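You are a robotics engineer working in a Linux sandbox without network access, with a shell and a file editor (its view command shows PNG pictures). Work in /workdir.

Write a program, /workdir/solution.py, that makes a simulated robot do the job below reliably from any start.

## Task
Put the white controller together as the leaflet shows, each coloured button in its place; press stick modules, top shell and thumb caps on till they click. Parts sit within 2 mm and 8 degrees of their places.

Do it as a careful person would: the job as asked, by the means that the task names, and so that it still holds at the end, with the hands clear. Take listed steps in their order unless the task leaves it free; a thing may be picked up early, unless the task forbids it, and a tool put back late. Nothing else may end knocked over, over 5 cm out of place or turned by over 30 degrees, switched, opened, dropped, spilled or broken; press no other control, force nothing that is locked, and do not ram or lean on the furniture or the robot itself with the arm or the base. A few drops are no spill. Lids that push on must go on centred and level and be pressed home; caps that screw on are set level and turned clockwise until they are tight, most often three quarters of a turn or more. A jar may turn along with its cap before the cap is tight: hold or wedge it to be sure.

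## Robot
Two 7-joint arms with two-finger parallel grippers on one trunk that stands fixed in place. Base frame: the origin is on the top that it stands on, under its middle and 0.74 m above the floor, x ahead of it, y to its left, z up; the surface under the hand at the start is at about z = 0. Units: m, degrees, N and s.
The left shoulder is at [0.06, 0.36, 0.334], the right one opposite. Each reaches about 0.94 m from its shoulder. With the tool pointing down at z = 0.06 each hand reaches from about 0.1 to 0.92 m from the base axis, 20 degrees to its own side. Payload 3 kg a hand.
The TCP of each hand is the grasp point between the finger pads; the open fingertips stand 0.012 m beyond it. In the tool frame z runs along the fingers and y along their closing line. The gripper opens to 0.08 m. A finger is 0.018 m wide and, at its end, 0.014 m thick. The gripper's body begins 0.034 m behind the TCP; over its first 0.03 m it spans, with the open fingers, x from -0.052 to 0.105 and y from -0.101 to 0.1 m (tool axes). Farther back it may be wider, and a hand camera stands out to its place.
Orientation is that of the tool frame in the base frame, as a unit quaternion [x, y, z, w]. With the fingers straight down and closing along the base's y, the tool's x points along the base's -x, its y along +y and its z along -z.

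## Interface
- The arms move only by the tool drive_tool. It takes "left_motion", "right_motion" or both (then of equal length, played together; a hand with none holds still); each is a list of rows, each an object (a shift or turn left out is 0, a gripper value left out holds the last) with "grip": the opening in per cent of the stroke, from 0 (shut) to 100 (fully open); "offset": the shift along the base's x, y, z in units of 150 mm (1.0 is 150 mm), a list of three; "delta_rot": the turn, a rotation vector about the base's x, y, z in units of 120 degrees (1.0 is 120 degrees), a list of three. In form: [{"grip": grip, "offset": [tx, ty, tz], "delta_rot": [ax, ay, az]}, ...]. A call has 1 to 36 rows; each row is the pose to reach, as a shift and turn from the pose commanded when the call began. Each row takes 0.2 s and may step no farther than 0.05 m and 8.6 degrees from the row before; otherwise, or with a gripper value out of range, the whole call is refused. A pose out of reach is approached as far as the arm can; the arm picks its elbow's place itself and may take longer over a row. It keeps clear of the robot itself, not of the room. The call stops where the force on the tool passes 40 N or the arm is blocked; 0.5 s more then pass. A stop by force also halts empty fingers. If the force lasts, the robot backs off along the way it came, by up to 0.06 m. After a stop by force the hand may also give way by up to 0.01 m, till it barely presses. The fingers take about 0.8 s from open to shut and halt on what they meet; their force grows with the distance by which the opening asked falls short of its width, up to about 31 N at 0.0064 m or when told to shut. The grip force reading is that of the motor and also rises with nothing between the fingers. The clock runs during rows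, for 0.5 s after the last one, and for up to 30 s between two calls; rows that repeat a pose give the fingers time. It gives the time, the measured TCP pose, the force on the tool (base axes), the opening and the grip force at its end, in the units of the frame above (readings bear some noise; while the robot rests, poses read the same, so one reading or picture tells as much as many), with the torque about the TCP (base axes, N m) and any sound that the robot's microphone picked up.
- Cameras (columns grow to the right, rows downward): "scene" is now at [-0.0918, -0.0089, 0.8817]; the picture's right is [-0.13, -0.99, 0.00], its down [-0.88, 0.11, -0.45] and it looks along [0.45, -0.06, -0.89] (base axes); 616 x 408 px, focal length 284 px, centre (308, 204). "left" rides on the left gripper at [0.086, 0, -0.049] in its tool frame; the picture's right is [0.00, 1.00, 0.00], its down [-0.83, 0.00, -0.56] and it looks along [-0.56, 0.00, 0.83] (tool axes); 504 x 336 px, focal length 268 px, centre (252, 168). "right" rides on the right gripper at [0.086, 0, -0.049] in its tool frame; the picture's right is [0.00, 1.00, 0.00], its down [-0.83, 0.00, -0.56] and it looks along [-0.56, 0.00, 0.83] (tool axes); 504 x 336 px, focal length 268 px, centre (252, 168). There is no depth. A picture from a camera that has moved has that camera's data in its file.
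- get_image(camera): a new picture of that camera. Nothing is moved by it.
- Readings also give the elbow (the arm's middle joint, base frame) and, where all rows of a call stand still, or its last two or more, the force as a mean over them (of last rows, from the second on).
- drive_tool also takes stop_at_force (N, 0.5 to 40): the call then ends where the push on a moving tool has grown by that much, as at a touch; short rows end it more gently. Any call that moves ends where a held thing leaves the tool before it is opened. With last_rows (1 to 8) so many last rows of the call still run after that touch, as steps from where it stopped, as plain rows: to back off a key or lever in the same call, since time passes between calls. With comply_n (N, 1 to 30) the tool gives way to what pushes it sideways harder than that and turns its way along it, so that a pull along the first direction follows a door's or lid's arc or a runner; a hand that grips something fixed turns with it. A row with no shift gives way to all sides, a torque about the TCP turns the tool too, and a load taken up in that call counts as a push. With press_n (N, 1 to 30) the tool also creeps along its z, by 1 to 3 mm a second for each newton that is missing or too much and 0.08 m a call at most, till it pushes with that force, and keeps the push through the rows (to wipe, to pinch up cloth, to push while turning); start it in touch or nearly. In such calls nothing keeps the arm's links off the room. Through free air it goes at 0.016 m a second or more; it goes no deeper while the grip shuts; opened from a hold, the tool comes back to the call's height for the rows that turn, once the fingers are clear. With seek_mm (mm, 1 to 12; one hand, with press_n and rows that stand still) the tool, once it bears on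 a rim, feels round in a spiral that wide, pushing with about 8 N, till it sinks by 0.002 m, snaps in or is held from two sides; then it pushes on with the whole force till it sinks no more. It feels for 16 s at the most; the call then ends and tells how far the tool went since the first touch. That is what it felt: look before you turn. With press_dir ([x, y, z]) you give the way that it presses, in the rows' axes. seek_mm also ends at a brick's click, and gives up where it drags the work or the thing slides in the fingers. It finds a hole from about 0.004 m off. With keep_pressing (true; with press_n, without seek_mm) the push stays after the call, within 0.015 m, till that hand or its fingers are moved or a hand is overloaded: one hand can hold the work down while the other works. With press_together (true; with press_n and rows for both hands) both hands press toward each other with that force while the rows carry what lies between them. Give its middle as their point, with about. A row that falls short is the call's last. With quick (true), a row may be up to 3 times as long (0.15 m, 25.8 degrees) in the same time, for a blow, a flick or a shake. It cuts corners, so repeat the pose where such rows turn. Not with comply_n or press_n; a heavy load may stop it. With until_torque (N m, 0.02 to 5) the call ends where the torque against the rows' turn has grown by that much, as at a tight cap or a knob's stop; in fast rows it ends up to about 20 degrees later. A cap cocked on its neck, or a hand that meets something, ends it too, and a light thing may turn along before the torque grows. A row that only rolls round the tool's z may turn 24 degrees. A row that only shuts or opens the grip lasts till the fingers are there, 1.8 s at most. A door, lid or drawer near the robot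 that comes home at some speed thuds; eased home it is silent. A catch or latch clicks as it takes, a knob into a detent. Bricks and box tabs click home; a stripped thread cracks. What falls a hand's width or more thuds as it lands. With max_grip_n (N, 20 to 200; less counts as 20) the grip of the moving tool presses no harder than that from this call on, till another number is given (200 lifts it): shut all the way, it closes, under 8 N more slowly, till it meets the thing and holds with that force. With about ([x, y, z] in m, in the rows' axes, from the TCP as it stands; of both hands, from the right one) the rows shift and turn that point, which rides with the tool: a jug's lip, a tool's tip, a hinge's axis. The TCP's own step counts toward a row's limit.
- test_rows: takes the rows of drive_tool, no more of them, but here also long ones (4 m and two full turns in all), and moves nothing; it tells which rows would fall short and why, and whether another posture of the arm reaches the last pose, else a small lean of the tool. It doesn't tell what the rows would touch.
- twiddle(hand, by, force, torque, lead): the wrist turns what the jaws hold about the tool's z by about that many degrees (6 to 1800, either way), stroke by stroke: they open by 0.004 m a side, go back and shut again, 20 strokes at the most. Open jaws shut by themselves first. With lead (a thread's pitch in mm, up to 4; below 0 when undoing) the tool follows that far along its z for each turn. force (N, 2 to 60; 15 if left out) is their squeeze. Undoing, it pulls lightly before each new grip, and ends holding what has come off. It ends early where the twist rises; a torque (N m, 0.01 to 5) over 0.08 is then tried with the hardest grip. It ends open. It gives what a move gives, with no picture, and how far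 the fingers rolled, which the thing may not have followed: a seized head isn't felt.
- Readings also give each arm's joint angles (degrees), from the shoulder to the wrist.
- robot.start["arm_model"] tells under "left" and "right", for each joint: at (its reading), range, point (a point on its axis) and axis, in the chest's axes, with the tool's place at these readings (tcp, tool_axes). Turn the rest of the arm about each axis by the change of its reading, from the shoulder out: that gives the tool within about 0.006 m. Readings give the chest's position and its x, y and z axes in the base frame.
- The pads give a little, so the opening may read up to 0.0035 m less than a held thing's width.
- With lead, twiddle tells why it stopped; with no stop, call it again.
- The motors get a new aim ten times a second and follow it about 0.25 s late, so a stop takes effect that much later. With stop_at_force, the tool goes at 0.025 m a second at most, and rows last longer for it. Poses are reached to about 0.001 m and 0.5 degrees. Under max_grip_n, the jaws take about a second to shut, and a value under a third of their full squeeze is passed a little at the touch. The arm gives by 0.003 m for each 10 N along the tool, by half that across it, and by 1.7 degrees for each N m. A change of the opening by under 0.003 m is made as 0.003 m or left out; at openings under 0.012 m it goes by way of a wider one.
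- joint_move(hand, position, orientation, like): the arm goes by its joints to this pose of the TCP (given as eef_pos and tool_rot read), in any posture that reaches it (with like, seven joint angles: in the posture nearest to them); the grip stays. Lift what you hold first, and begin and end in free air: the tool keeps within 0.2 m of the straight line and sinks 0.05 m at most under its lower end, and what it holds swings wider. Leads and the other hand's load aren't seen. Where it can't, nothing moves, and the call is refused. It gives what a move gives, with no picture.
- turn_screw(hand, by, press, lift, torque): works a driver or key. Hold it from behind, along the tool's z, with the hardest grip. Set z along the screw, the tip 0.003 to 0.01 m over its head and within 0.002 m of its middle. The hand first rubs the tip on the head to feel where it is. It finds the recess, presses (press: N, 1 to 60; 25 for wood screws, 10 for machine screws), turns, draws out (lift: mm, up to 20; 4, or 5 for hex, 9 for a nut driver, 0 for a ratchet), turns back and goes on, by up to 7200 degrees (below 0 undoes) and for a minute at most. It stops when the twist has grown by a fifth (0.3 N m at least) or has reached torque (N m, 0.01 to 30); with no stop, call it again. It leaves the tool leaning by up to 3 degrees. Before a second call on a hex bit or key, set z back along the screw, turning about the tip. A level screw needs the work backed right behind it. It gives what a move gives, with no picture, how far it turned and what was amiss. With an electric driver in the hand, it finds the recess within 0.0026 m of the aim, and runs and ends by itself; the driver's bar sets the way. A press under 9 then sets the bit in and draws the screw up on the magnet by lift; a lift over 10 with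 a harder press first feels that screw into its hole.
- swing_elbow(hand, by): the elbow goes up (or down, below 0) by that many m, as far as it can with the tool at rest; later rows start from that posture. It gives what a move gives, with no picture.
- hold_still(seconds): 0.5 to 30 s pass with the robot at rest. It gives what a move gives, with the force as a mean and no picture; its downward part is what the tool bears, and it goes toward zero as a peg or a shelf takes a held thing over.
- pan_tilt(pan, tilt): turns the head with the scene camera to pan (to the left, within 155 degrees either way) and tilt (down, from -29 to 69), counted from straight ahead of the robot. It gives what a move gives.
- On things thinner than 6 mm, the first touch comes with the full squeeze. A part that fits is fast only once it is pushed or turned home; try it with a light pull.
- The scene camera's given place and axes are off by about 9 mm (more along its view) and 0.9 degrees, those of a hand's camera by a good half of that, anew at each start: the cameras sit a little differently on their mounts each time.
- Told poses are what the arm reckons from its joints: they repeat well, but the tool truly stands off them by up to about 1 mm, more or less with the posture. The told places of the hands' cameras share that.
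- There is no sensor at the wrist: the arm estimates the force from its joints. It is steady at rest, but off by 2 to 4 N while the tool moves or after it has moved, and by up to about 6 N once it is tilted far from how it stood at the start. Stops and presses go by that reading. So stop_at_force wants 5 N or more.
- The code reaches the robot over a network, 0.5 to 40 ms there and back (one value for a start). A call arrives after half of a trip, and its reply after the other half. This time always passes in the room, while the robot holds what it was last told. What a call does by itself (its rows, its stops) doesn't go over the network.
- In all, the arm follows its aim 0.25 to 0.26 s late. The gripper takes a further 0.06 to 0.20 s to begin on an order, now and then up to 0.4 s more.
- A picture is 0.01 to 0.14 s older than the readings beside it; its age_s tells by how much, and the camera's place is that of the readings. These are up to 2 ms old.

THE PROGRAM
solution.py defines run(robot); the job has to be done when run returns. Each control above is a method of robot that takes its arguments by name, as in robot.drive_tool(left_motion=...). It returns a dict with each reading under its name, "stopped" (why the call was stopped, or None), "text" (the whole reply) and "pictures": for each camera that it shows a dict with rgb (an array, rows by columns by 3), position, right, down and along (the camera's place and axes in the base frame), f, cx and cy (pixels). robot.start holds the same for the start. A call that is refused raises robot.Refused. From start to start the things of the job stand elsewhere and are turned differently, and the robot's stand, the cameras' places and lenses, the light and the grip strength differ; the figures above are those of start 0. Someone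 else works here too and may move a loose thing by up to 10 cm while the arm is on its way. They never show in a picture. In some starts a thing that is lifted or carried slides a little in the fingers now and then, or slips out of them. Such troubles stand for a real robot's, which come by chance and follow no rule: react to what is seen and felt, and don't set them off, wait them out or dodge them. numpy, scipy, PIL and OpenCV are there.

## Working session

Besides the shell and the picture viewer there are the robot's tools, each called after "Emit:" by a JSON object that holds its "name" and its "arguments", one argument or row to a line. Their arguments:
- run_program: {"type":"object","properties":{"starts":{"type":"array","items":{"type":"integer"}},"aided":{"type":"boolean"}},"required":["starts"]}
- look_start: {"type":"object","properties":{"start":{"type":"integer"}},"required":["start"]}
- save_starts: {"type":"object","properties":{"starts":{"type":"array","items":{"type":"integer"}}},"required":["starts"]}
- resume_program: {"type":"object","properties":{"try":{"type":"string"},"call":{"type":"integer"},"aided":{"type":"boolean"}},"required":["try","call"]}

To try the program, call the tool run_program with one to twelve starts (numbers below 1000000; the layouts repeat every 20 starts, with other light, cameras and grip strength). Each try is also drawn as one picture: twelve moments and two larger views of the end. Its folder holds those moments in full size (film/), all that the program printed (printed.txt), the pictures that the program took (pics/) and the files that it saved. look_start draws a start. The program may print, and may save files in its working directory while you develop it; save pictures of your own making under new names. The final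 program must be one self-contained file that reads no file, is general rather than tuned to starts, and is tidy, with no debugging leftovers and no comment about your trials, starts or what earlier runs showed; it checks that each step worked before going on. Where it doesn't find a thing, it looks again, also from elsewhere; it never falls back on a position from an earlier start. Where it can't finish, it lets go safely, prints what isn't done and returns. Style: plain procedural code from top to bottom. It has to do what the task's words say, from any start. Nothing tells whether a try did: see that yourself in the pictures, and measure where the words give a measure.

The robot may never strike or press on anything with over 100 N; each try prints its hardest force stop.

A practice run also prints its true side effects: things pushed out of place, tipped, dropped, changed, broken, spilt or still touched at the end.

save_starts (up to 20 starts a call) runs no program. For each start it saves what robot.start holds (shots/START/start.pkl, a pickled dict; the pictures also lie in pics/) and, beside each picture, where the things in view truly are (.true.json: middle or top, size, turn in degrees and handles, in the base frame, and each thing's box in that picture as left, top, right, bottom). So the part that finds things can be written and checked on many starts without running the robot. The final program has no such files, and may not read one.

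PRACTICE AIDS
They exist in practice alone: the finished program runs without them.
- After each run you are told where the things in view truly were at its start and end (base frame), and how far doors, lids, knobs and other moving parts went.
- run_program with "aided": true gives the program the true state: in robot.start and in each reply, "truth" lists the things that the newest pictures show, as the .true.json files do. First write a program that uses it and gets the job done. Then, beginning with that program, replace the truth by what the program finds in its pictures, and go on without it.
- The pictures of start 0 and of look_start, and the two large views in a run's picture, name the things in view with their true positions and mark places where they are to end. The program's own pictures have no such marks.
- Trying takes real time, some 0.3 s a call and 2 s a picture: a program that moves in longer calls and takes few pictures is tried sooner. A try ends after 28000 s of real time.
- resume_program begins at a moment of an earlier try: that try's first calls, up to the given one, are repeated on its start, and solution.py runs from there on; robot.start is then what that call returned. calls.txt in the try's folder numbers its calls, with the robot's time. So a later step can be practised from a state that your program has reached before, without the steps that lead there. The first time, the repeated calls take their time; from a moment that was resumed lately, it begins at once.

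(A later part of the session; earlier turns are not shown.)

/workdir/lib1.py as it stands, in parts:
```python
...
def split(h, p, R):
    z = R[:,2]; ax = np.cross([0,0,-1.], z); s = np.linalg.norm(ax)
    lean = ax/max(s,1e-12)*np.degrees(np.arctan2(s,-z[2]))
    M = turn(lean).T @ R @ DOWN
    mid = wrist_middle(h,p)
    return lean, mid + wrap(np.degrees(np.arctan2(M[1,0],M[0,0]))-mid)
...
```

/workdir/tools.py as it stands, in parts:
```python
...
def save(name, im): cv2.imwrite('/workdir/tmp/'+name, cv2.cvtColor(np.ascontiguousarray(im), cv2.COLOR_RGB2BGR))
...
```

```bash
cd /workdir && sed -n 1480,1930p solution.py
```

```text
    return True


# ---------------------------------------------------------------- keeping track of the assembly

def cover_of(thing):
    """What may hide a part of the assembly."""
    return [other for other in state.things if (other.seated or other is state.load) and other is not thing]


def fit_seated(thing, views, pose, spread, reaches=(3, 2, 1.5)):
    return fit_pose(thing.kind.shape, views, pose, spread, reaches, cover_of(thing))


def blend(thing, pose, gain, along):
    """Take the thing that part of the way to a measured pose, and those others along with it."""
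    change = gain * np.r_[(pose - thing.pose)[:2, 3], 0, 0, 0, wrap(yaw_of(pose) - yaw_of(thing.pose))]
    change = nudged(thing.pose, change) @ inv(thing.pose)
    for other in along:
        other.pose = change @ other.pose


def follow_assembly(views, radius):
    """Measure where the assembly is, looking within the radius. Gives its outer shell's pose as seen, or None."""
    seated = seated_things()
    shell = [thing for thing in seated if thing.kind.name.endswith('shell')][-1]
    yaws = np.linspace(-1, 1, 11) * radius / 3
    tries = [nudged(shell.pose, [0, 0, z, 0, 0, yaw]) for z in (-0.7, 0.7) for yaw in yaws]
    guesses = scan(shell.kind.shape, views, tries, radius, 1 + radius / 60, 300, cover_of(shell))[:3]
    starts = [shell.pose] + [pose for _, pose in guesses]
    fits = [fit_seated(shell, views, start, [1.5, 1.5, 1, 0, 0, 1]) for start in starts]
    pose, match = max(fits, key=lambda fit: fit[1] * (1.15 if fit is fits[0] else 1))
    if match < 0.3:
        return None
    blend(shell, pose, 1 if norm((pose - shell.pose)[:2, 3]) > 1.5 else 0.6, seated)
    return pose


def realign(seat, views):
    """Measure where the seat is. Gives how far from the place so reckoned it shows, or None if it is not seen."""
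    carrier, pose = carrier_of(seat), follow_assembly(views, 12)
    if seat.kind.name == 'cap':
        return None if pose is None else np.zeros(3)
    if seat.parent:
        pose, match = fit_seated(carrier, views, carrier.pose, [1.5, 1.5, 1, 0, 0, 0.7])
        if match < 0.22:
            return None
        blend(carrier, pose, 0.45, carried_by(carrier))
    return None if pose is None else (pose - carrier.pose)[:3, 3]


# ---------------------------------------------------------------- handling

def settle(hand, goal, tolerance=0.4):
    """Take up what the arm is short of the goal."""
    for share in (1, 0.7, 0.7):
        miss = goal[:3, 3] - tool_pose(hand)[:3, 3]
        there = norm(miss[:2]) < tolerance and abs(miss[2]) < 0.8
        if there or not shift(hand, *np.clip(miss * share, -2, 2), stop_at_force=8):
            break


def squeeze_for(width):
    return width - 8 if width > 18 else 0.0


def holding(hand):
    return opening(hand) > squeeze_for(state.load.width) + 1.5


def let_go(hand, gap):
    drive(hand, [state.aim[hand]] * 2, gap)
    state.load = None
    shift(hand, z=12, step=4)


def reach_down(plan):
    """Bring the open fingers down beside the part, by a thin one until they touch the floor. True if they are there."""
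    hand, tool = plan.hand, plan.tool
    elsewhere = norm(rotvec_of(inv(state.aim[hand]) @ tool)) > 8 or norm((state.aim[hand] - tool)[:2, 3]) > 4
    if elsewhere and not travel(hand, frame((0, 0, 30)) @ tool, plan.gap):
        return False
    move(hand, frame((0, 0, state.aim[hand][2, 3] - tool[2, 3])) @ tool, grip=plan.gap, rest=1)
    if move(hand, frame((0, 0, 5)) @ tool, step=5, stop_at_force=8):
        settle(hand, frame((0, 0, 5)) @ tool, 0.6)
        shift(hand, z=-6.5 if plan.thing.kind.patch[2] < 4 or plan.way is not None else -5, step=1.7, stop_at_force=8)
    return norm((tool_pose(hand) - tool)[:3, 3]) < 2.7


def fit_held(views, held, spread, reaches):
    """The share of edges matched and the pose in the tool of the part in the hand."""
    def placed(values, view):
        return inv(state.mount[view.camera]) @ nudged(held, values, shape.middle)

    shape = state.load.kind.shape
    values, match = fit_edges(shape, views, placed, spread, reaches)
    return match, nudged(held, values, shape.middle)


def grasp(plan):
    """Take the part, see how it shows between the fingers and lift it a little. True if it is in the hand."""
    hand, thing = plan.hand, plan.thing
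    state.inspected = None
    if reach_down(plan):
        miss = (inv(plan.tool) @ tool_pose(hand))[:3, 3]
        if not drive(hand, [state.aim[hand]] * 2, squeeze_for(plan.width)):
            shift(hand, z=0.7, grip=squeeze_for(plan.width), rest=3)
        state.load, thing.width, thing.held = thing, plan.width, frame(-miss * [1, 0, 1]) @ plan.held
        if holding(hand) and opening(hand) < plan.width + 1:
            views = [photo(hand)]
            fits = [fit_held(views, flat(x, 0) @ thing.held, [1, 0.5, 0.1, 0.3, 0.3, 1], (4, 3, 2, 1.5))
                    for x in (0, -1.5, 1.5)]
            thing.match, thing.shown = max(fits, key=lambda fit: fit[0])
            if thing.match > 0.35 and norm((thing.shown - thing.held)[:3, 3]) > 3:
                thing.held = thing.shown
            shift(hand, z=10, step=4)
            state.misses = 0
            return True
    state.failed.append((hand, plan.tool))
    state.misses += 1
    let_go(hand, plan.gap)
    return False


def sits_firm(views):
    """True if the part shows in the fingers as it did before; otherwise its new place there is estimated."""
    thing = state.load
    match, shown = fit_held(views, thing.shown, [0.7, 0.5, 0.1, 0.3, 0.3, 1], (3, 2, 1.5))
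    if match > 0.6 * thing.match and norm((shown - thing.shown)[[0, 2], 3]) < 1.1:
        return True
    slides = product((-3, 0, 3), (0, 3, 6), (-12, 0, 12))
    starts = [nudged(thing.shown, [x, 0, z, 0, pitch, 0]) for x, z, pitch in slides]
    thing.match, shown = max((fit_held(views, start, [2, 0.5, 1, 1, 6, 1], (6, 4, 3, 2, 1.5)) for start in starts),
                             key=lambda fit: fit[0])
    if thing.match > 0.25:
        thing.held = thing.shown = shown
    return False


def put_down(hand):
    """Stand the held part at a free place, or else where it came from."""
    thing = state.load
    for _ in range(3):
        tool = plan_put_down(hand, thing, thing.held, thing.width + 8, free_spots(thing), obstacles())[1]
        tool = thing.pose @ inv(thing.held) if tool is None else tool
        if travel(hand, frame((0, 0, 12)) @ tool) and sits_firm([photo(hand)]) or not holding(hand):
            break
    kept = holding(hand)
    if kept:
        in_tool = np.vstack([apply(thing.held, thing.kind.shape.sparse), corners_of(hand_blocks(0))])
        points = apply(state.aim[hand], in_tool)
        shift(hand, z=(floor_at(points) - points[:, 2]).max() + 0.2, step=2, stop_at_force=7)
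    thing.pose = tool_pose(hand) @ thing.held
    if tilt_of(thing.pose) < 25:
        thing.pose = flat(*thing.pose[:2, 3], floor_at(thing.pose[:3, 3]), yaw_of(thing.pose))
    let_go(hand, thing.width + 8)
    shift(hand, z=15)
    return kept


def push(plan):
    """Move a part that cannot be gripped where it lies a little way aside."""
    hand = plan.hand
    if reach_down(plan):
        shift(hand, *plan.way, step=2, **{'press_n': 6} if plan.on_top else {'stop_at_force': 7})
        state.aim[hand] = tool_pose(hand)
        shift(hand, *-plan.way[:2] / 20, 1.5)
    state.failed.append((hand, plan.tool))
    state.misses = 1
    shift(hand, z=25, step=8)


def press(hand, forces):
    """Push down, harder each time, until there is a click."""
    for force in forces:
        if not state.clicked:
            shift(hand, z=-3 - force / 3, step=1, stop_at_force=force)


def push_in(hand, seat, goal):
    """Lower the held part into its seat, feeling for the way in if it meets a rim. True if it went down."""
    def height():
        return tool_pose(hand)[2, 3] - goal[2, 3]

    kind = seat.kind
    shift(hand, z=-height() - 3, step=0.8, stop_at_force=8)
    if kind.seeks and height() > seat.proud + kind.clicks / 2 and holding(hand):
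        drive(hand, [state.aim[hand]] * 2, press_n=9, seek_mm=3)
        state.aim[hand] = tool_pose(hand)
        if norm((tool_pose(hand) - goal)[:2, 3]) > 3.2:
            return False
    if kind.clicks and height() < seat.proud + 0.5 and holding(hand):
        press(hand, (18, 26))
    return kind.clicks and state.clicked or height() < seat.proud - kind.clicks / 2


def insert(plan, seat):
    """Put the held part in its seat and let go. False if it is still in the hand or was lost."""
    hand, thing, kind = plan.hand, plan.thing, plan.thing.kind
    views = two_views(hand, seat_pose(seat) @ plan.turn @ inv(thing.held), kind.entry + 12)
    if not views or not holding(hand) or kind.shape.radius < 40 and realign(seat, views) is None:
        return False
    goal = seat_pose(seat) @ plan.turn @ inv(thing.held)
    if room(frame((0, 0, 1)) @ goal, hand_blocks(plan.width), obstacles()) < -1:
        return False
    state.clicked = False
    for nudge in [(0, 0)] * 2 + list(circle(1.3)[[0, 20, 7, 27, 13, 33]]):
        if not holding(hand) or not sits_firm(views):
            return False
        above = frame((*nudge, kind.entry + 1.5)) @ goal
        move(hand, above, step=6, stop_at_force=8)
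        settle(hand, above)
        if push_in(hand, seat, goal):
            thing.pose = seat_pose(seat) @ plan.turn
            let_go(hand, plan.width + 5)
            return True
        shift(hand, z=goal[2, 3] + kind.entry + 3 - state.aim[hand][2, 3], step=3, rest=2)
        views = [photo(hand)]
    return False


def check_seated(hand, thing, seat, tool):
    """Look at the part in its seat and note its pose. Gives that in the seat's frame, or None if it is not seen."""
    views = two_views(hand, tool, max(0, points_of(thing)[:, 2].max() + 20 - tool[2, 3]), 60)
    if not views:
        return None
    bias = None if thing.kind.name == 'top shell' else realign(seat, views)
    put = seat_pose(seat) @ squared(thing, seat)
    home = frame((0, 0, 0) if bias is None else bias) @ put
    fits = [fit_seated(thing, views, frame((0, 0, z)) @ home, [1.5, 1.5, 1.5, 4, 4, 8], SLOWLY) for z in (0, 2.5)]
    pose, match = fits[fits[1][1] > 1.25 * fits[0][1]]
    off = inv(home) @ with_true_turn(thing.kind, views, pose)
    thing.pose = put @ off
    return off if match > (0.22 if thing.kind.name.endswith(' button') else 0.3) else None


def press_home(hand, thing, seat, tool):
    """Push a part that is in place but has not clicked with the closed fingertips."""
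    top = thing.kind.shape.points[:, 2].max()
    for x, y in seat.press_at:
        above = tool_at(apply(thing.pose, (x, y, top + 24)), tool_numbers(hand, tool)[6])
        if not state.clicked and travel(hand, above, 0):
            shift(hand, z=-16, step=2, stop_at_force=8)
            press(hand, (24, 33))
            shift(hand, z=12, step=4)


def press_again(hand):
    """After a part was heard to pop out of its catch, press on all those that have clicked until one does so again."""
    state.clicked = state.popped = False
    for seat in state.seats:
        if seat.filled and seat.kind.clicks and len(carried_by(seat.filled)) == 1:
            press_home(hand, seat.filled, seat, easiest_hold(hand, seat))


def confirm(hand, thing, seat, tool):
    """True if the part that was put in has clicked or is seen to sit right; one yet to click is pressed home first."""
    put, clicks = squared(thing, seat), seat.kind.clicks
    off = None if clicks and state.clicked else check_seated(hand, thing, seat, tool)
    if off is not None and clicks and norm(off[:2, 3]) < 2.5:
        press_home(hand, thing, seat, tool)
        off = None if state.clicked else check_seated(hand, thing, seat, tool)
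    if clicks and state.clicked:
        thing.pose = seat_pose(seat) @ put
        return True
    if off is None or norm(off[:2, 3]) > 2.5 or off[2, 3] > (0.8 if clicks else 2) or tilt_of(off) > 7.5:
        return False
    if seat.kind.period > 15 and abs(yaw_of(off)) > 5.5:
        return False
    thing.pose = seat_pose(seat) @ put @ flat(*off[:2, 3] / 2, 0, yaw_of(off) / 2)
    return True


def carry_out(plan, seat):
    """Take the part and put it in its seat or down elsewhere. False if something went otherwise than planned."""
    hand, thing, stray = plan.hand, plan.thing, is_stray(plan.thing)
    if not grasp(plan):
        return False
    if plan.turn is not None and not stray and insert(plan, seat):
        if confirm(hand, thing, seat, thing.pose @ inv(thing.held)):
            thing.seated, seat.filled = True, thing
        return True
    if holding(hand):
        return put_down(hand) and plan.turn is None and not stray
    thing.pose = tool_pose(hand) @ thing.held
    let_go(hand, plan.gap)
    return False


def all_in_place(views):
    """True if the parts that lie loose and open to view still show in their seats; any other's seat counts as open."""
    uncovered = [seat for seat in state.seats if seat.filled and seat.kind.name != 'battery' and not seat.kind.clicks
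                 and len(carried_by(seat.filled)) == 1 and open_seats()[0].kind.name != 'cap']
    for seat in uncovered:
        thing = seat.filled
        pose, match = fit_seated(thing, views, thing.pose, [1, 1, 1, 4, 4, 2])
        if match < 0.32 or norm((pose - thing.pose)[:3, 3]) > 3 or tilt_of(pose) > 10:
            thing.seated, seat.filled = False, None
    return all(seat.filled for seat in uncovered)


def look_again(variant):
    """Look the whole table over, and the assembly closely."""
    views = survey(variant)
    follow_assembly(views, 100)
    close = close_views()
    realign(open_seats()[0], close)
    find_loose_parts(views, close)
    found = [thing for thing in state.things if not thing.seated]
    if len(found) == len(open_seats()) and not any(map(is_stray, found)) and not all_in_place(close):
        find_loose_parts(views, close)


def take_step(seat):
    """Do the next thing that helps to fill the seat. False after a mishap."""
    if seat.kind.name == 'top shell' and seat.steps == 0:
        views = close_views()
        realign(seat, views)
        return all_in_place(views)
    for thing in wanted_for(seat):
        if not thing.checked and lies_in(thing, seat):
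            state.clicked, thing.checked = False, True
            if confirm(state.hand, thing, seat, easiest_hold(state.hand, seat)):
                thing.seated, seat.filled = True, thing
            return True
    plan = state.misses < 3 and choose_plan(seat) or next(filter(None, map(plan_push, wanted_for(seat))), None)
    if not plan:
        state.refuted, state.misses = state.refuted + wanted_for(seat), 0
    elif state.inspected is not plan.thing or plan.hand != state.hand:
        return inspect(plan)
    elif plan.way is None:
        return carry_out(plan, seat)
    else:
        push(plan)
    return False


def assemble():
    """Fill the seats in their order; after each mishap, look everything over again."""
    while open_seats():
        seat = open_seats()[0]
        if not take_step(seat):
            seat.mishaps += 1
            look_again(seat.mishaps)
        if state.popped:
            press_again(state.hand)
        seat.steps += 1
        if not seat.filled and (seat.mishaps > 10 or seat.steps > 50):
            raise Stuck('the ' + seat.kind.name + ' could not be put in')


# ---------------------------------------------------------------- the job

def make_seats(buttons):
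    """The seats in the order of the leaflet, each given in the frame of the part that carries it."""
    seats = []

    def add(name, x, y, z, on=None, proud=1.6, press_at=((0, 0),)):
        seats.append(Record(kind=state.kinds[name], pose=flat(x, y, z), parent=on, proud=proud, press_at=press_at,
                            filled=None, steps=0, mishaps=0))
        return seats[-1]

    add('battery', 0, -3, 2.9)
    add('motor', -58.5, -48, 2.9)
    add('motor', 58.5, -48, 2.9)
    board = add('board', 0, 0, 12.1, proud=2.5)
    modules = [add('module', x, -13, 3.4, board, proud=1.9) for x in (-15, 15)]
    add('direction pad', -42, 4, 3.4, board)
    pad = add('button pad', 42, 4, 3.4, board)
    left, top, right, bottom = buttons
    # The two beside the stick module go in first, while the fingers still have room on other sides of them.
    for kind, x, y in ((left, -12.5, 0), (bottom, 0, -12.5), (right, 12.5, 0), (top, 0, 12.5)):
        add(kind.name, x, y, 2, pad, proud=2.2)
    add('top shell', 0, 0, 13.3, proud=3.3, press_at=((0, 14), (-58, -14), (60, -18)))
    for module in modules:
        add('cap', 0, 0, 15.4, module, proud=4.2)
    return seats


def calibrate(hand):
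    """Find how the hand's camera sits; gives the lower shell's pose as measured by that."""
    shell = state.things[0]
    for distance in (170, 200):
        views = [look(hand, apply(shell.pose, (0, -13, 8)), -yaw * SIDE[hand], lean, distance)
                 for yaw, lean in ((-30, 0), (10, 30), (90, 0), (135, 30), (180, 0))]
        pose, match = fit_mount(hand, shell.kind.shape, views, shell.pose)
        if match > 0.3:
            return flat(*pose[:3, 3], yaw_of(pose))
    raise Stuck('the lower shell could not be measured')


def read_leaflet():
    """Find the leaflet, and read from it where each button goes."""
    for distance in (400, 340, 460):
        views = [look('left', apply(state.base, (0, 255, 170)), yaw, -25, distance) for yaw in (-25, 5)]
        leaflet, match = find_leaflet(views)
        if match > 0.3:
            state.leaflet = leaflet
            buttons = read_buttons(views + [look('left', apply(leaflet, (129.5, 64.5, 0)), -15, -5, 220)])
            if buttons:
                return buttons
    raise Stuck('the leaflet could not be read')


def look_over():
    """Find the lower shell, the leaflet and the parts."""
    for hand in SIDE:
        shift(hand, z=max(0, 330 - state.aim[hand][2, 3]))
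    park('left')
    for variant in range(4):
        views = survey(variant)
        by_hand = [[view for view in views if view.camera == hand] for hand in SIDE]
        for own in by_hand:
            balance_white(own)
        shells = [thing for own in by_hand for thing in find_parts(own, [state.kinds['lower shell']], [])]
        if shells:
            break
    else:
        raise Stuck('the lower shell was not found')
    shell = Record(kind=shells[0].kind, pose=max(shells, key=lambda thing: thing.score).pose, seated=True)
    state.base, state.things = shell.pose, [shell]
    state.base = shell.pose = calibrate('left')
    state.seats = make_seats(read_leaflet())
    change = inv(shell.pose) @ calibrate('right')
    share = 0.5 if norm(change[:3, 3]) < 2.5 else 1
    state.base = shell.pose = shell.pose @ flat(*share * change[:3, 3], share * yaw_of(change))
    for own in by_hand:
        balance_white(own)
    find_loose_parts(views)


def run(robot):
    state.robot, state.reading, state.kinds = robot, robot.start, make_kinds()
    state.arms = robot.start['arm_model']
    state.aim = {hand: tool_pose(hand) for hand in SIDE}
    state.base = flat(340, 0, 7, -90)  # the middle of the search, until the lower shell is found
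    try:
        look_over()
        assemble()
    except (Stuck, robot.Refused) as reason:
        left = ', '.join(seat.kind.name for seat in open_seats()) or 'everything'
        print('Not finished:', reason, '- still to be put in:', left)
    with suppress(Stuck, robot.Refused):
        if state.load:
            put_down(state.hand)
        park(state.hand)
```

```bash
cd /workdir && cat runs/038_start100/pics/010_right.json 2>/dev/null | head -30; ls runs/038_start100/pics | sed -n 7,12p; python -c "
from PIL import Image
print(Image.open('runs/038_start100/film/11_974s.png').size, Image.open('runs/038_start100/film.png').size)"
```

```text
{"position": [0.3491, -0.3411, 0.2751], "right": [-1.0, 0.0001, -0.0012], "down": [0.0, 0.9971, 0.0766], "along": [0.0012, 0.0766, -0.9971], "f": 268.2, "cx": 252.0, "cy": 168.0, "age_s": 0.118}010_right.json
010_right.png
015_right.json
015_right.png
019_right.json
019_right.png
(640, 400) (1280, 1000)
```

View /workdir/runs/038_start108/film.png

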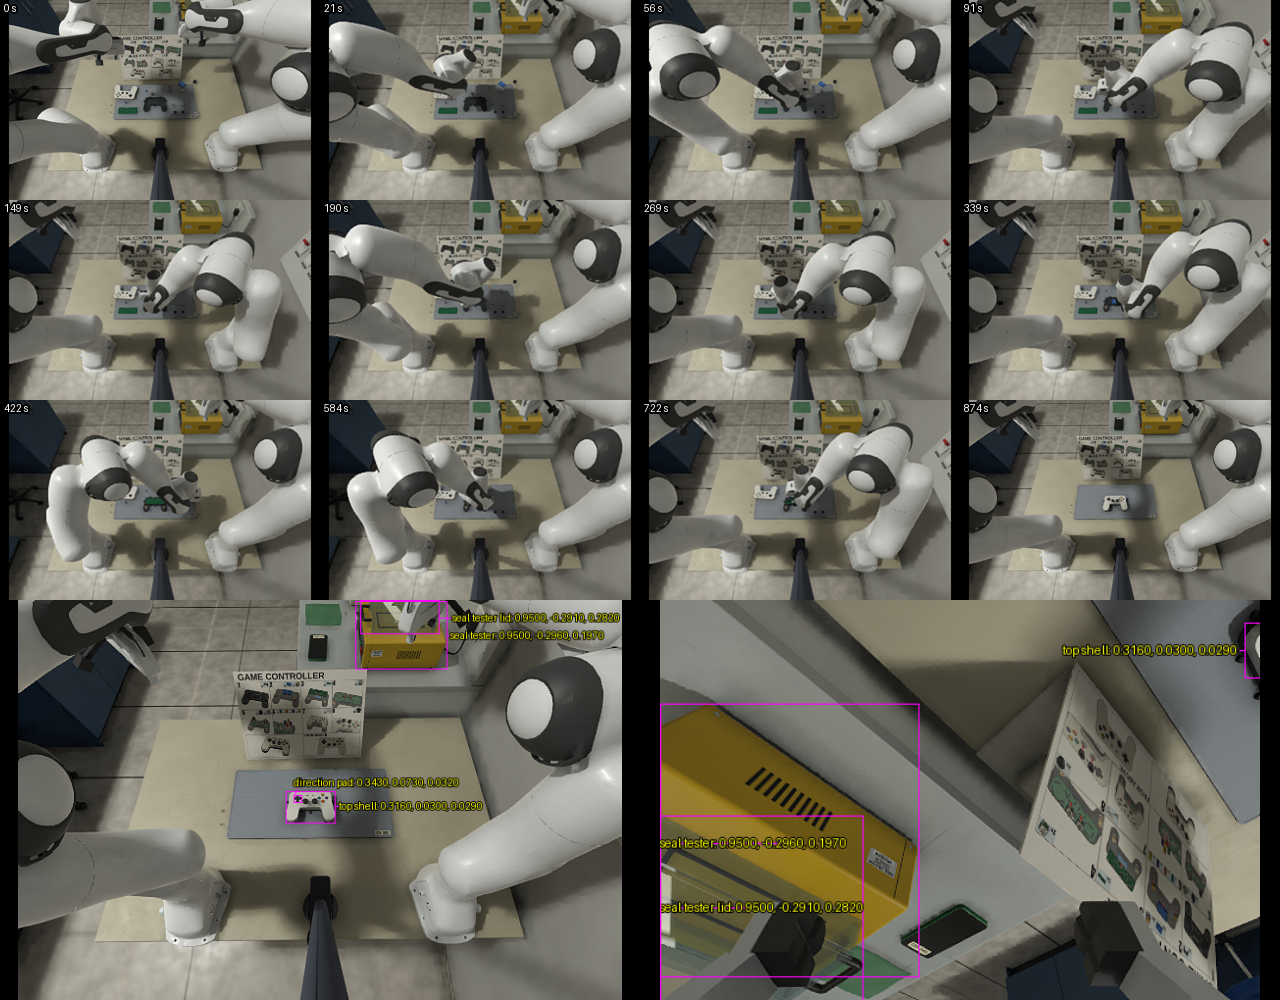

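```bash
cd /workdir && cat > sheet.py <<'EOF'
"""Rectified views of the assembly from a clean run: python sheet.py RUN start:y[:x] ..."""
import sys, glob, json, numpy as np, cv2
from PIL import Image
run=sys.argv[1]
def load(s):
    out=[]
    for f in sorted(glob.glob(f'runs/{run}_start{s}/pics/*.json'), key=lambda f:int(f.split('/')[-1].split('_')[0])):
        if 'true' in f or 'scene' in f: continue
        d=json.load(open(f)); d['file']=f[:-5]+'.png'; d['n']=int(f.split('/')[-1].split('_')[0]); out.append(d)
    return out
def warp(d,c,z,k=2.0,g=0.7):
    u,v=np.meshgrid(np.arange(-95,95,1/k),np.arange(45,-90,-1/k))
    P=np.dstack([c[0]+v,c[1]-u,0*u+z])/1000-d['position']
    x,y,w=(P@np.array(d[a]) for a in ('right','down','along'))
    m=np.dstack([x/w*d['f']+d['cx']-.5,y/w*d['f']+d['cy']-.5]).astype(np.float32)
    im=np.array(Image.open(d['file']).convert('RGB')).astype(np.float32)
    o=cv2.remap(im,m,None,cv2.INTER_CUBIC).clip(0,255)
    o=(255*(o/max(np.percentile(o,99.5),1)).clip(0,1)**g).astype(np.uint8)
    cv2.putText(o,'%s #%d'%(s,d['n']),(3,14),0,0.5,(255,255,0),1); return o
def miss(d,t):
    r=np.array(t)/1000-d['position']; a=r@d['along']; return 1000*np.linalg.norm(r-a*np.array(d['along'])),1000*a
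rows=[]
for a in sys.argv[2:]:
    s,*r=a.split(':'); c=(float(r[1]) if len(r)>1 else 339, float(r[0]) if r else 30)
    D=load(s)
    close=[d for d in D if miss(d,(c[0]-13,c[1],22))[0]<9 and abs(miss(d,(c[0]-13,c[1],22))[1]-160)<8]
    def blue(d):
        o=warp(d,c,17,1,1).astype(float)[38:58,78:112].reshape(-1,3); return np.mean((o[:,2]>1.5*o[:,0])&(o[:,2]>1.1*o[:,1]))
    bat=[d for d in D if miss(d,(c[0]-13,c[1],22))[0]<90 and d['position'][2]<0.2 and blue(d)>0.5]
    near=[d for d in D if miss(d,(c[0]-13,c[1],22))[0]<70 and d['position'][2]<0.2]
    lf=[d for d in D if d['position'][2]<0.25 and d['along'][0]>0.5 and d['n']<70 and miss(d,(610,c[1]-130,60))[0]<70]
    ims=[warp(bat[-1] if bat else D[0],c,17), warp(close[-3],c,30), warp(near[-2],c,42)]
    l=np.array(Image.open((lf[-1] if lf else D[0])['file']).convert('RGB'))[::-1,::-1][108:228,182:322]
    ims.append(cv2.resize(l,(315,270),interpolation=cv2.INTER_CUBIC))
    rows.append(np.hstack(ims))
Image.fromarray(np.vstack(rows)).save('tmp/sheet.png')
EOF
python sheet.py 038 100 101:-70:337 102 103 104 && cp tmp/sheet.png tmp/sheet_a.png && python sheet.py 038 105 106 107 108 109 && cp tmp/sheet.png tmp/sheet_b.png
```

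```text
(no output)
```

View /workdir/tmp/sheet_a.png

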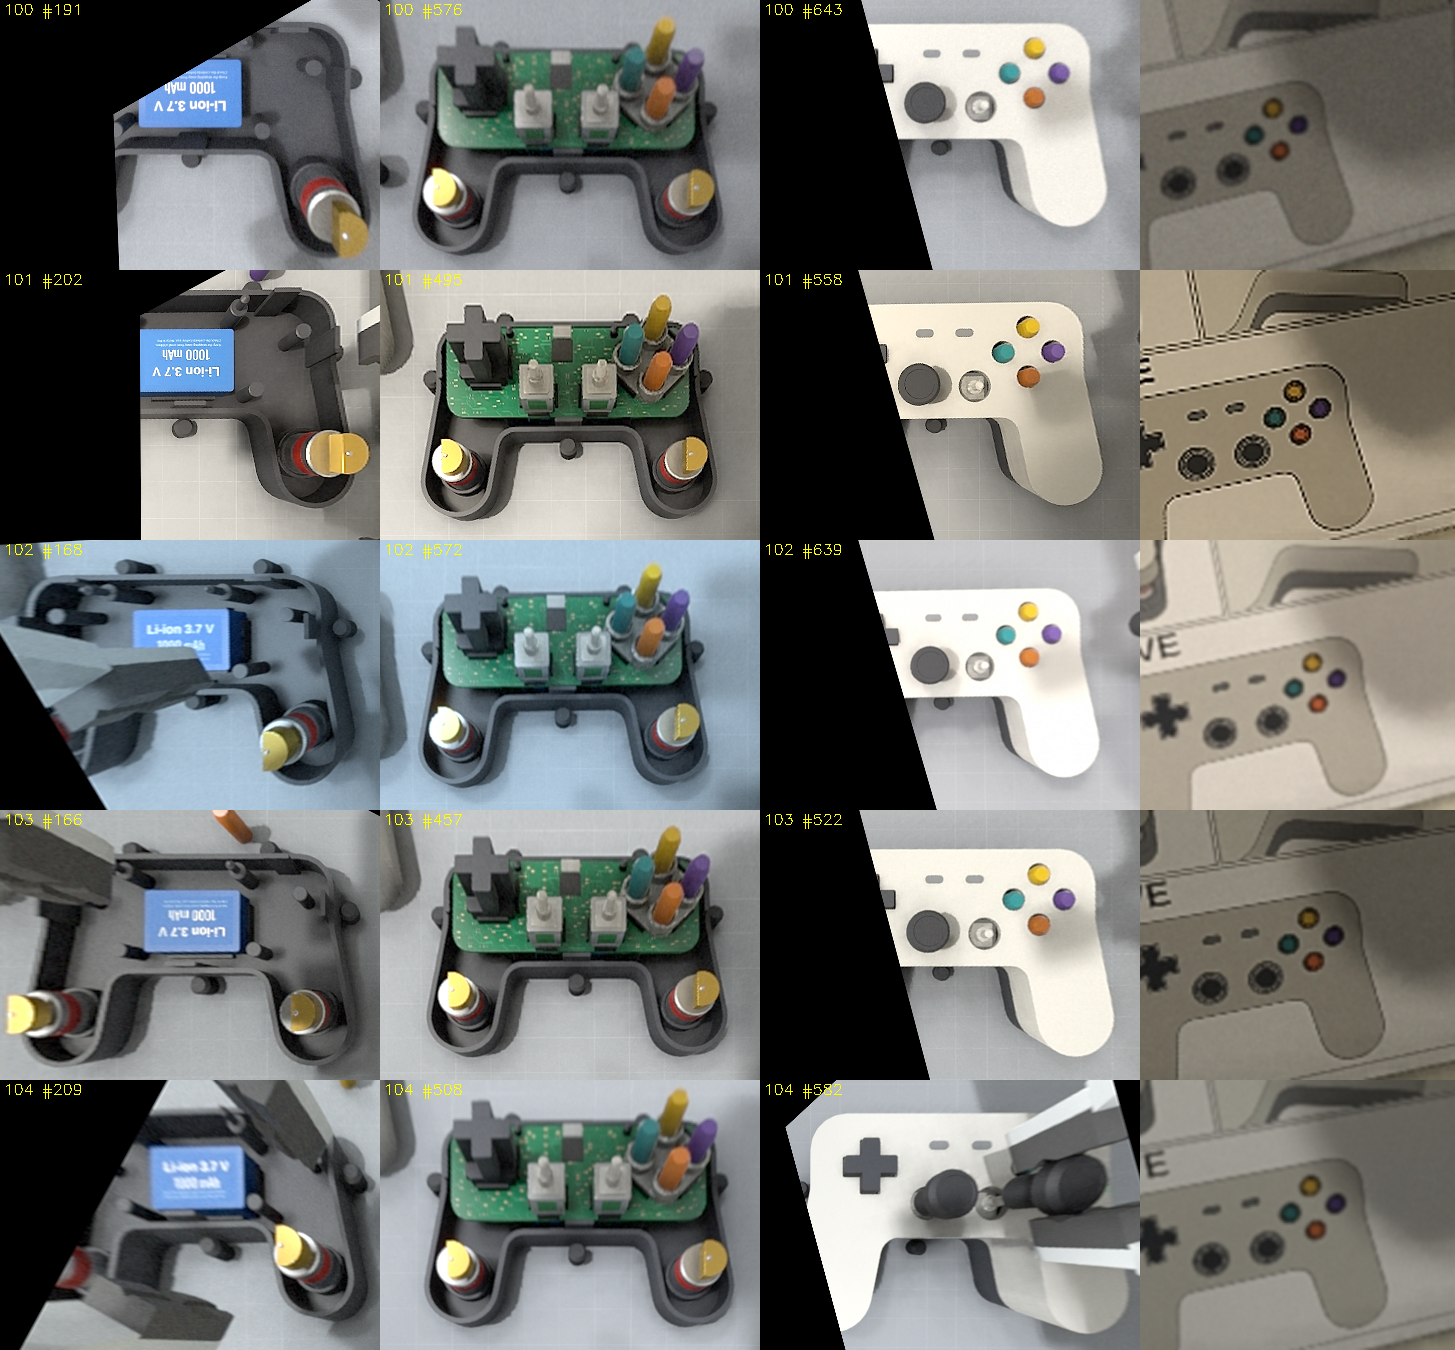

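View /workdir/tmp/sheet_b.png

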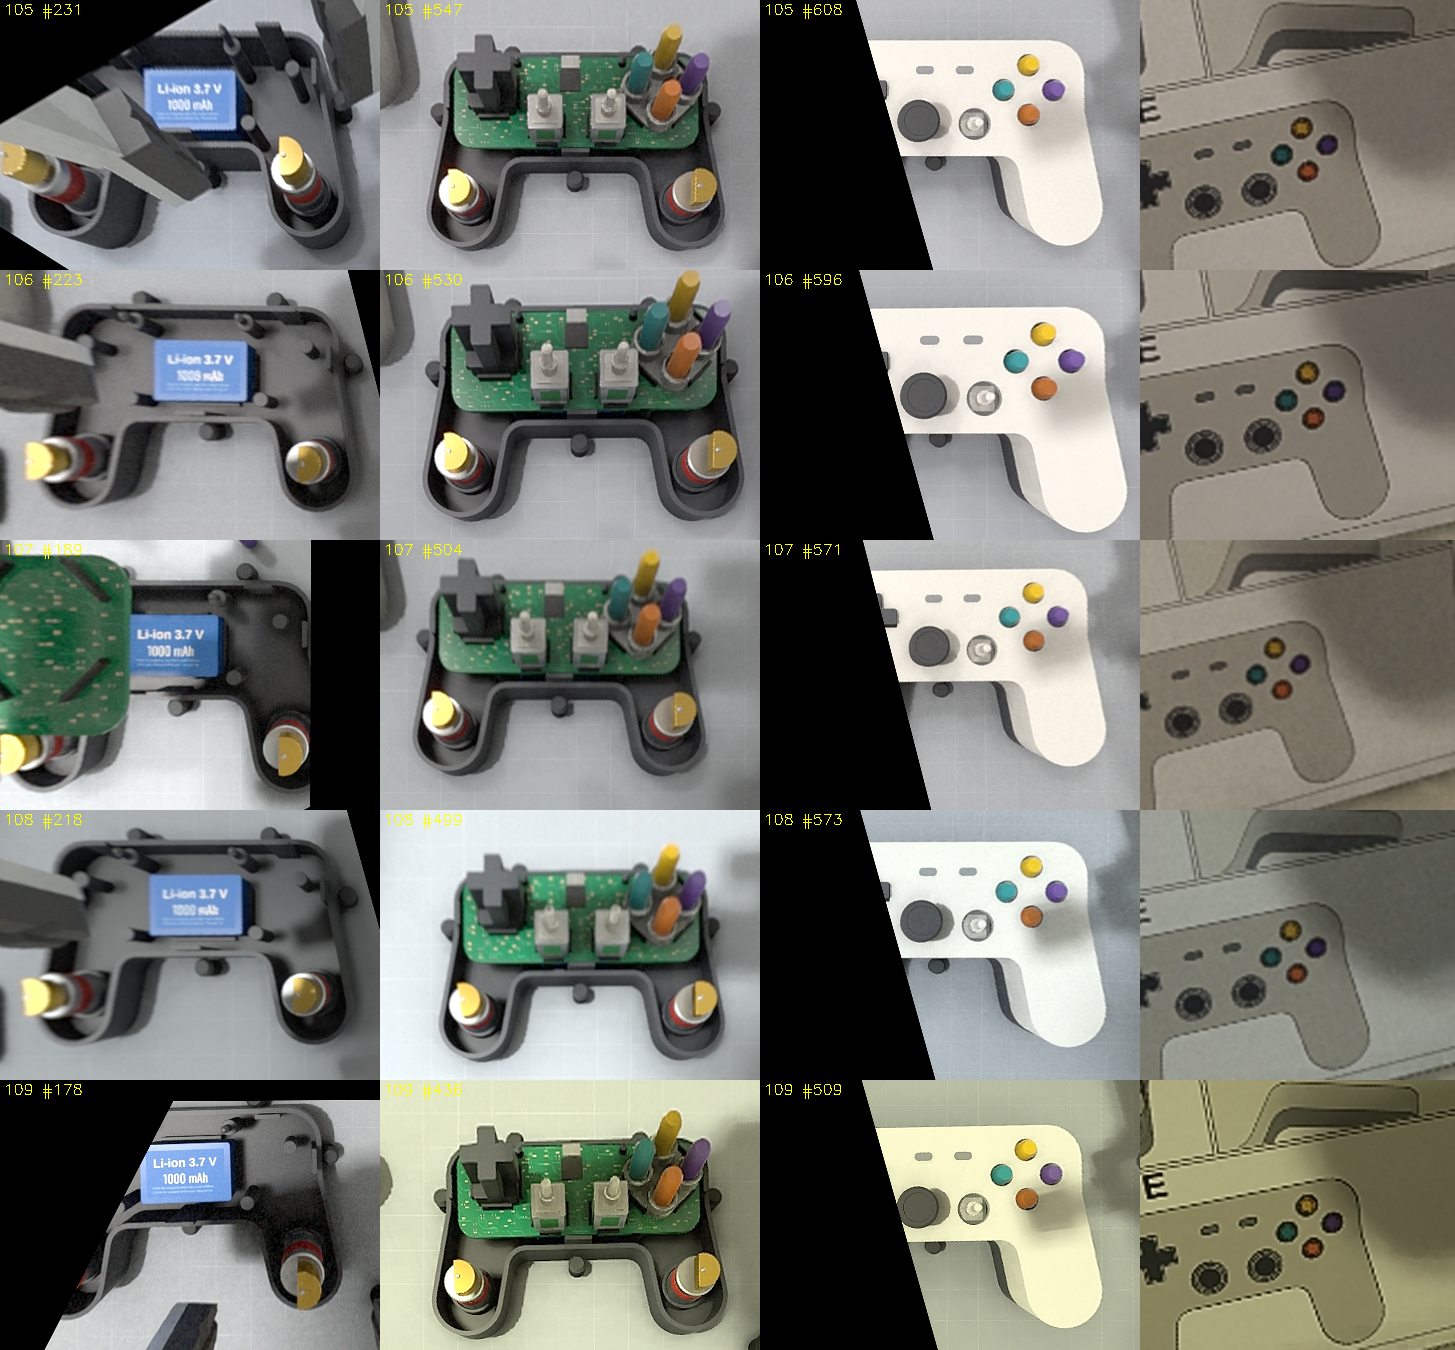

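```bash
cd /workdir; ls; ls runs | wc -l; ls runs | sed 's/_start.*//' | uniq -c | head -50
```

```text
audit.py
ba.py
bg.py
cal.pkl
cal0.npy
dev.py
drops.py
ed.py
elb.py
exp
gaps.py
gw.py
lg.sh
lib0.py
lib1.py
lint.py
m1.py
m2.py
m3.py
mk.sh
mount008.npy
mount009.npy
pics
q.py
rec.py
resume.py
resume2.py
rg.sh
runs
sheet.py
shots
solution.py
src
start0
sweep.py
t0.py
t1.py
t10.py
t11.py
t12.py
t13.py
t14.py
t15.py
t16.py
t17.py
t18.py
t19.py
t2.py
t20.py
t21.py
t22.py
t23.py
t24.py
t25.py
t26.py
t27.py
t28.py
t29.py
t3.py
t30.py
t31.py
t32.py
t33.py
t34.py
t35.py
t36.py
t37.py
t38.py
t39.py
t4.py
t40.py
t41.py
t42.py
t43.py
t44.py
t45.py
t46.py
t47.py
t48.py
t49.py
t5.py
t6.py
t7.py
t8.py
t9.py
tmp
tools.py
v.py
159
      1 002
      1 003
     10 004
     10 005
      1 006
      1 007
      1 008
      1 009
      1 010
      1 011
      1 012
      1 013
      1 014
     12 015
      1 016
      1 017
      4 018
     12 019
      1 020
      1 021
      1 022
      1 023
      4 024
     12 025
      2 026
      1 027
     12 028
     12 029
      1 030
     12 031
      1 032
      1 033
      1 034
     12 035
      1 036
     12 037
     10 038
```

```bash
cd /workdir && cp solution.py tmp/solution_final_038.py; grep -v "drive_tool$\|joint_move$\|get_image$" runs/038_start108/calls.txt | head
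```

```text
(no output)
```

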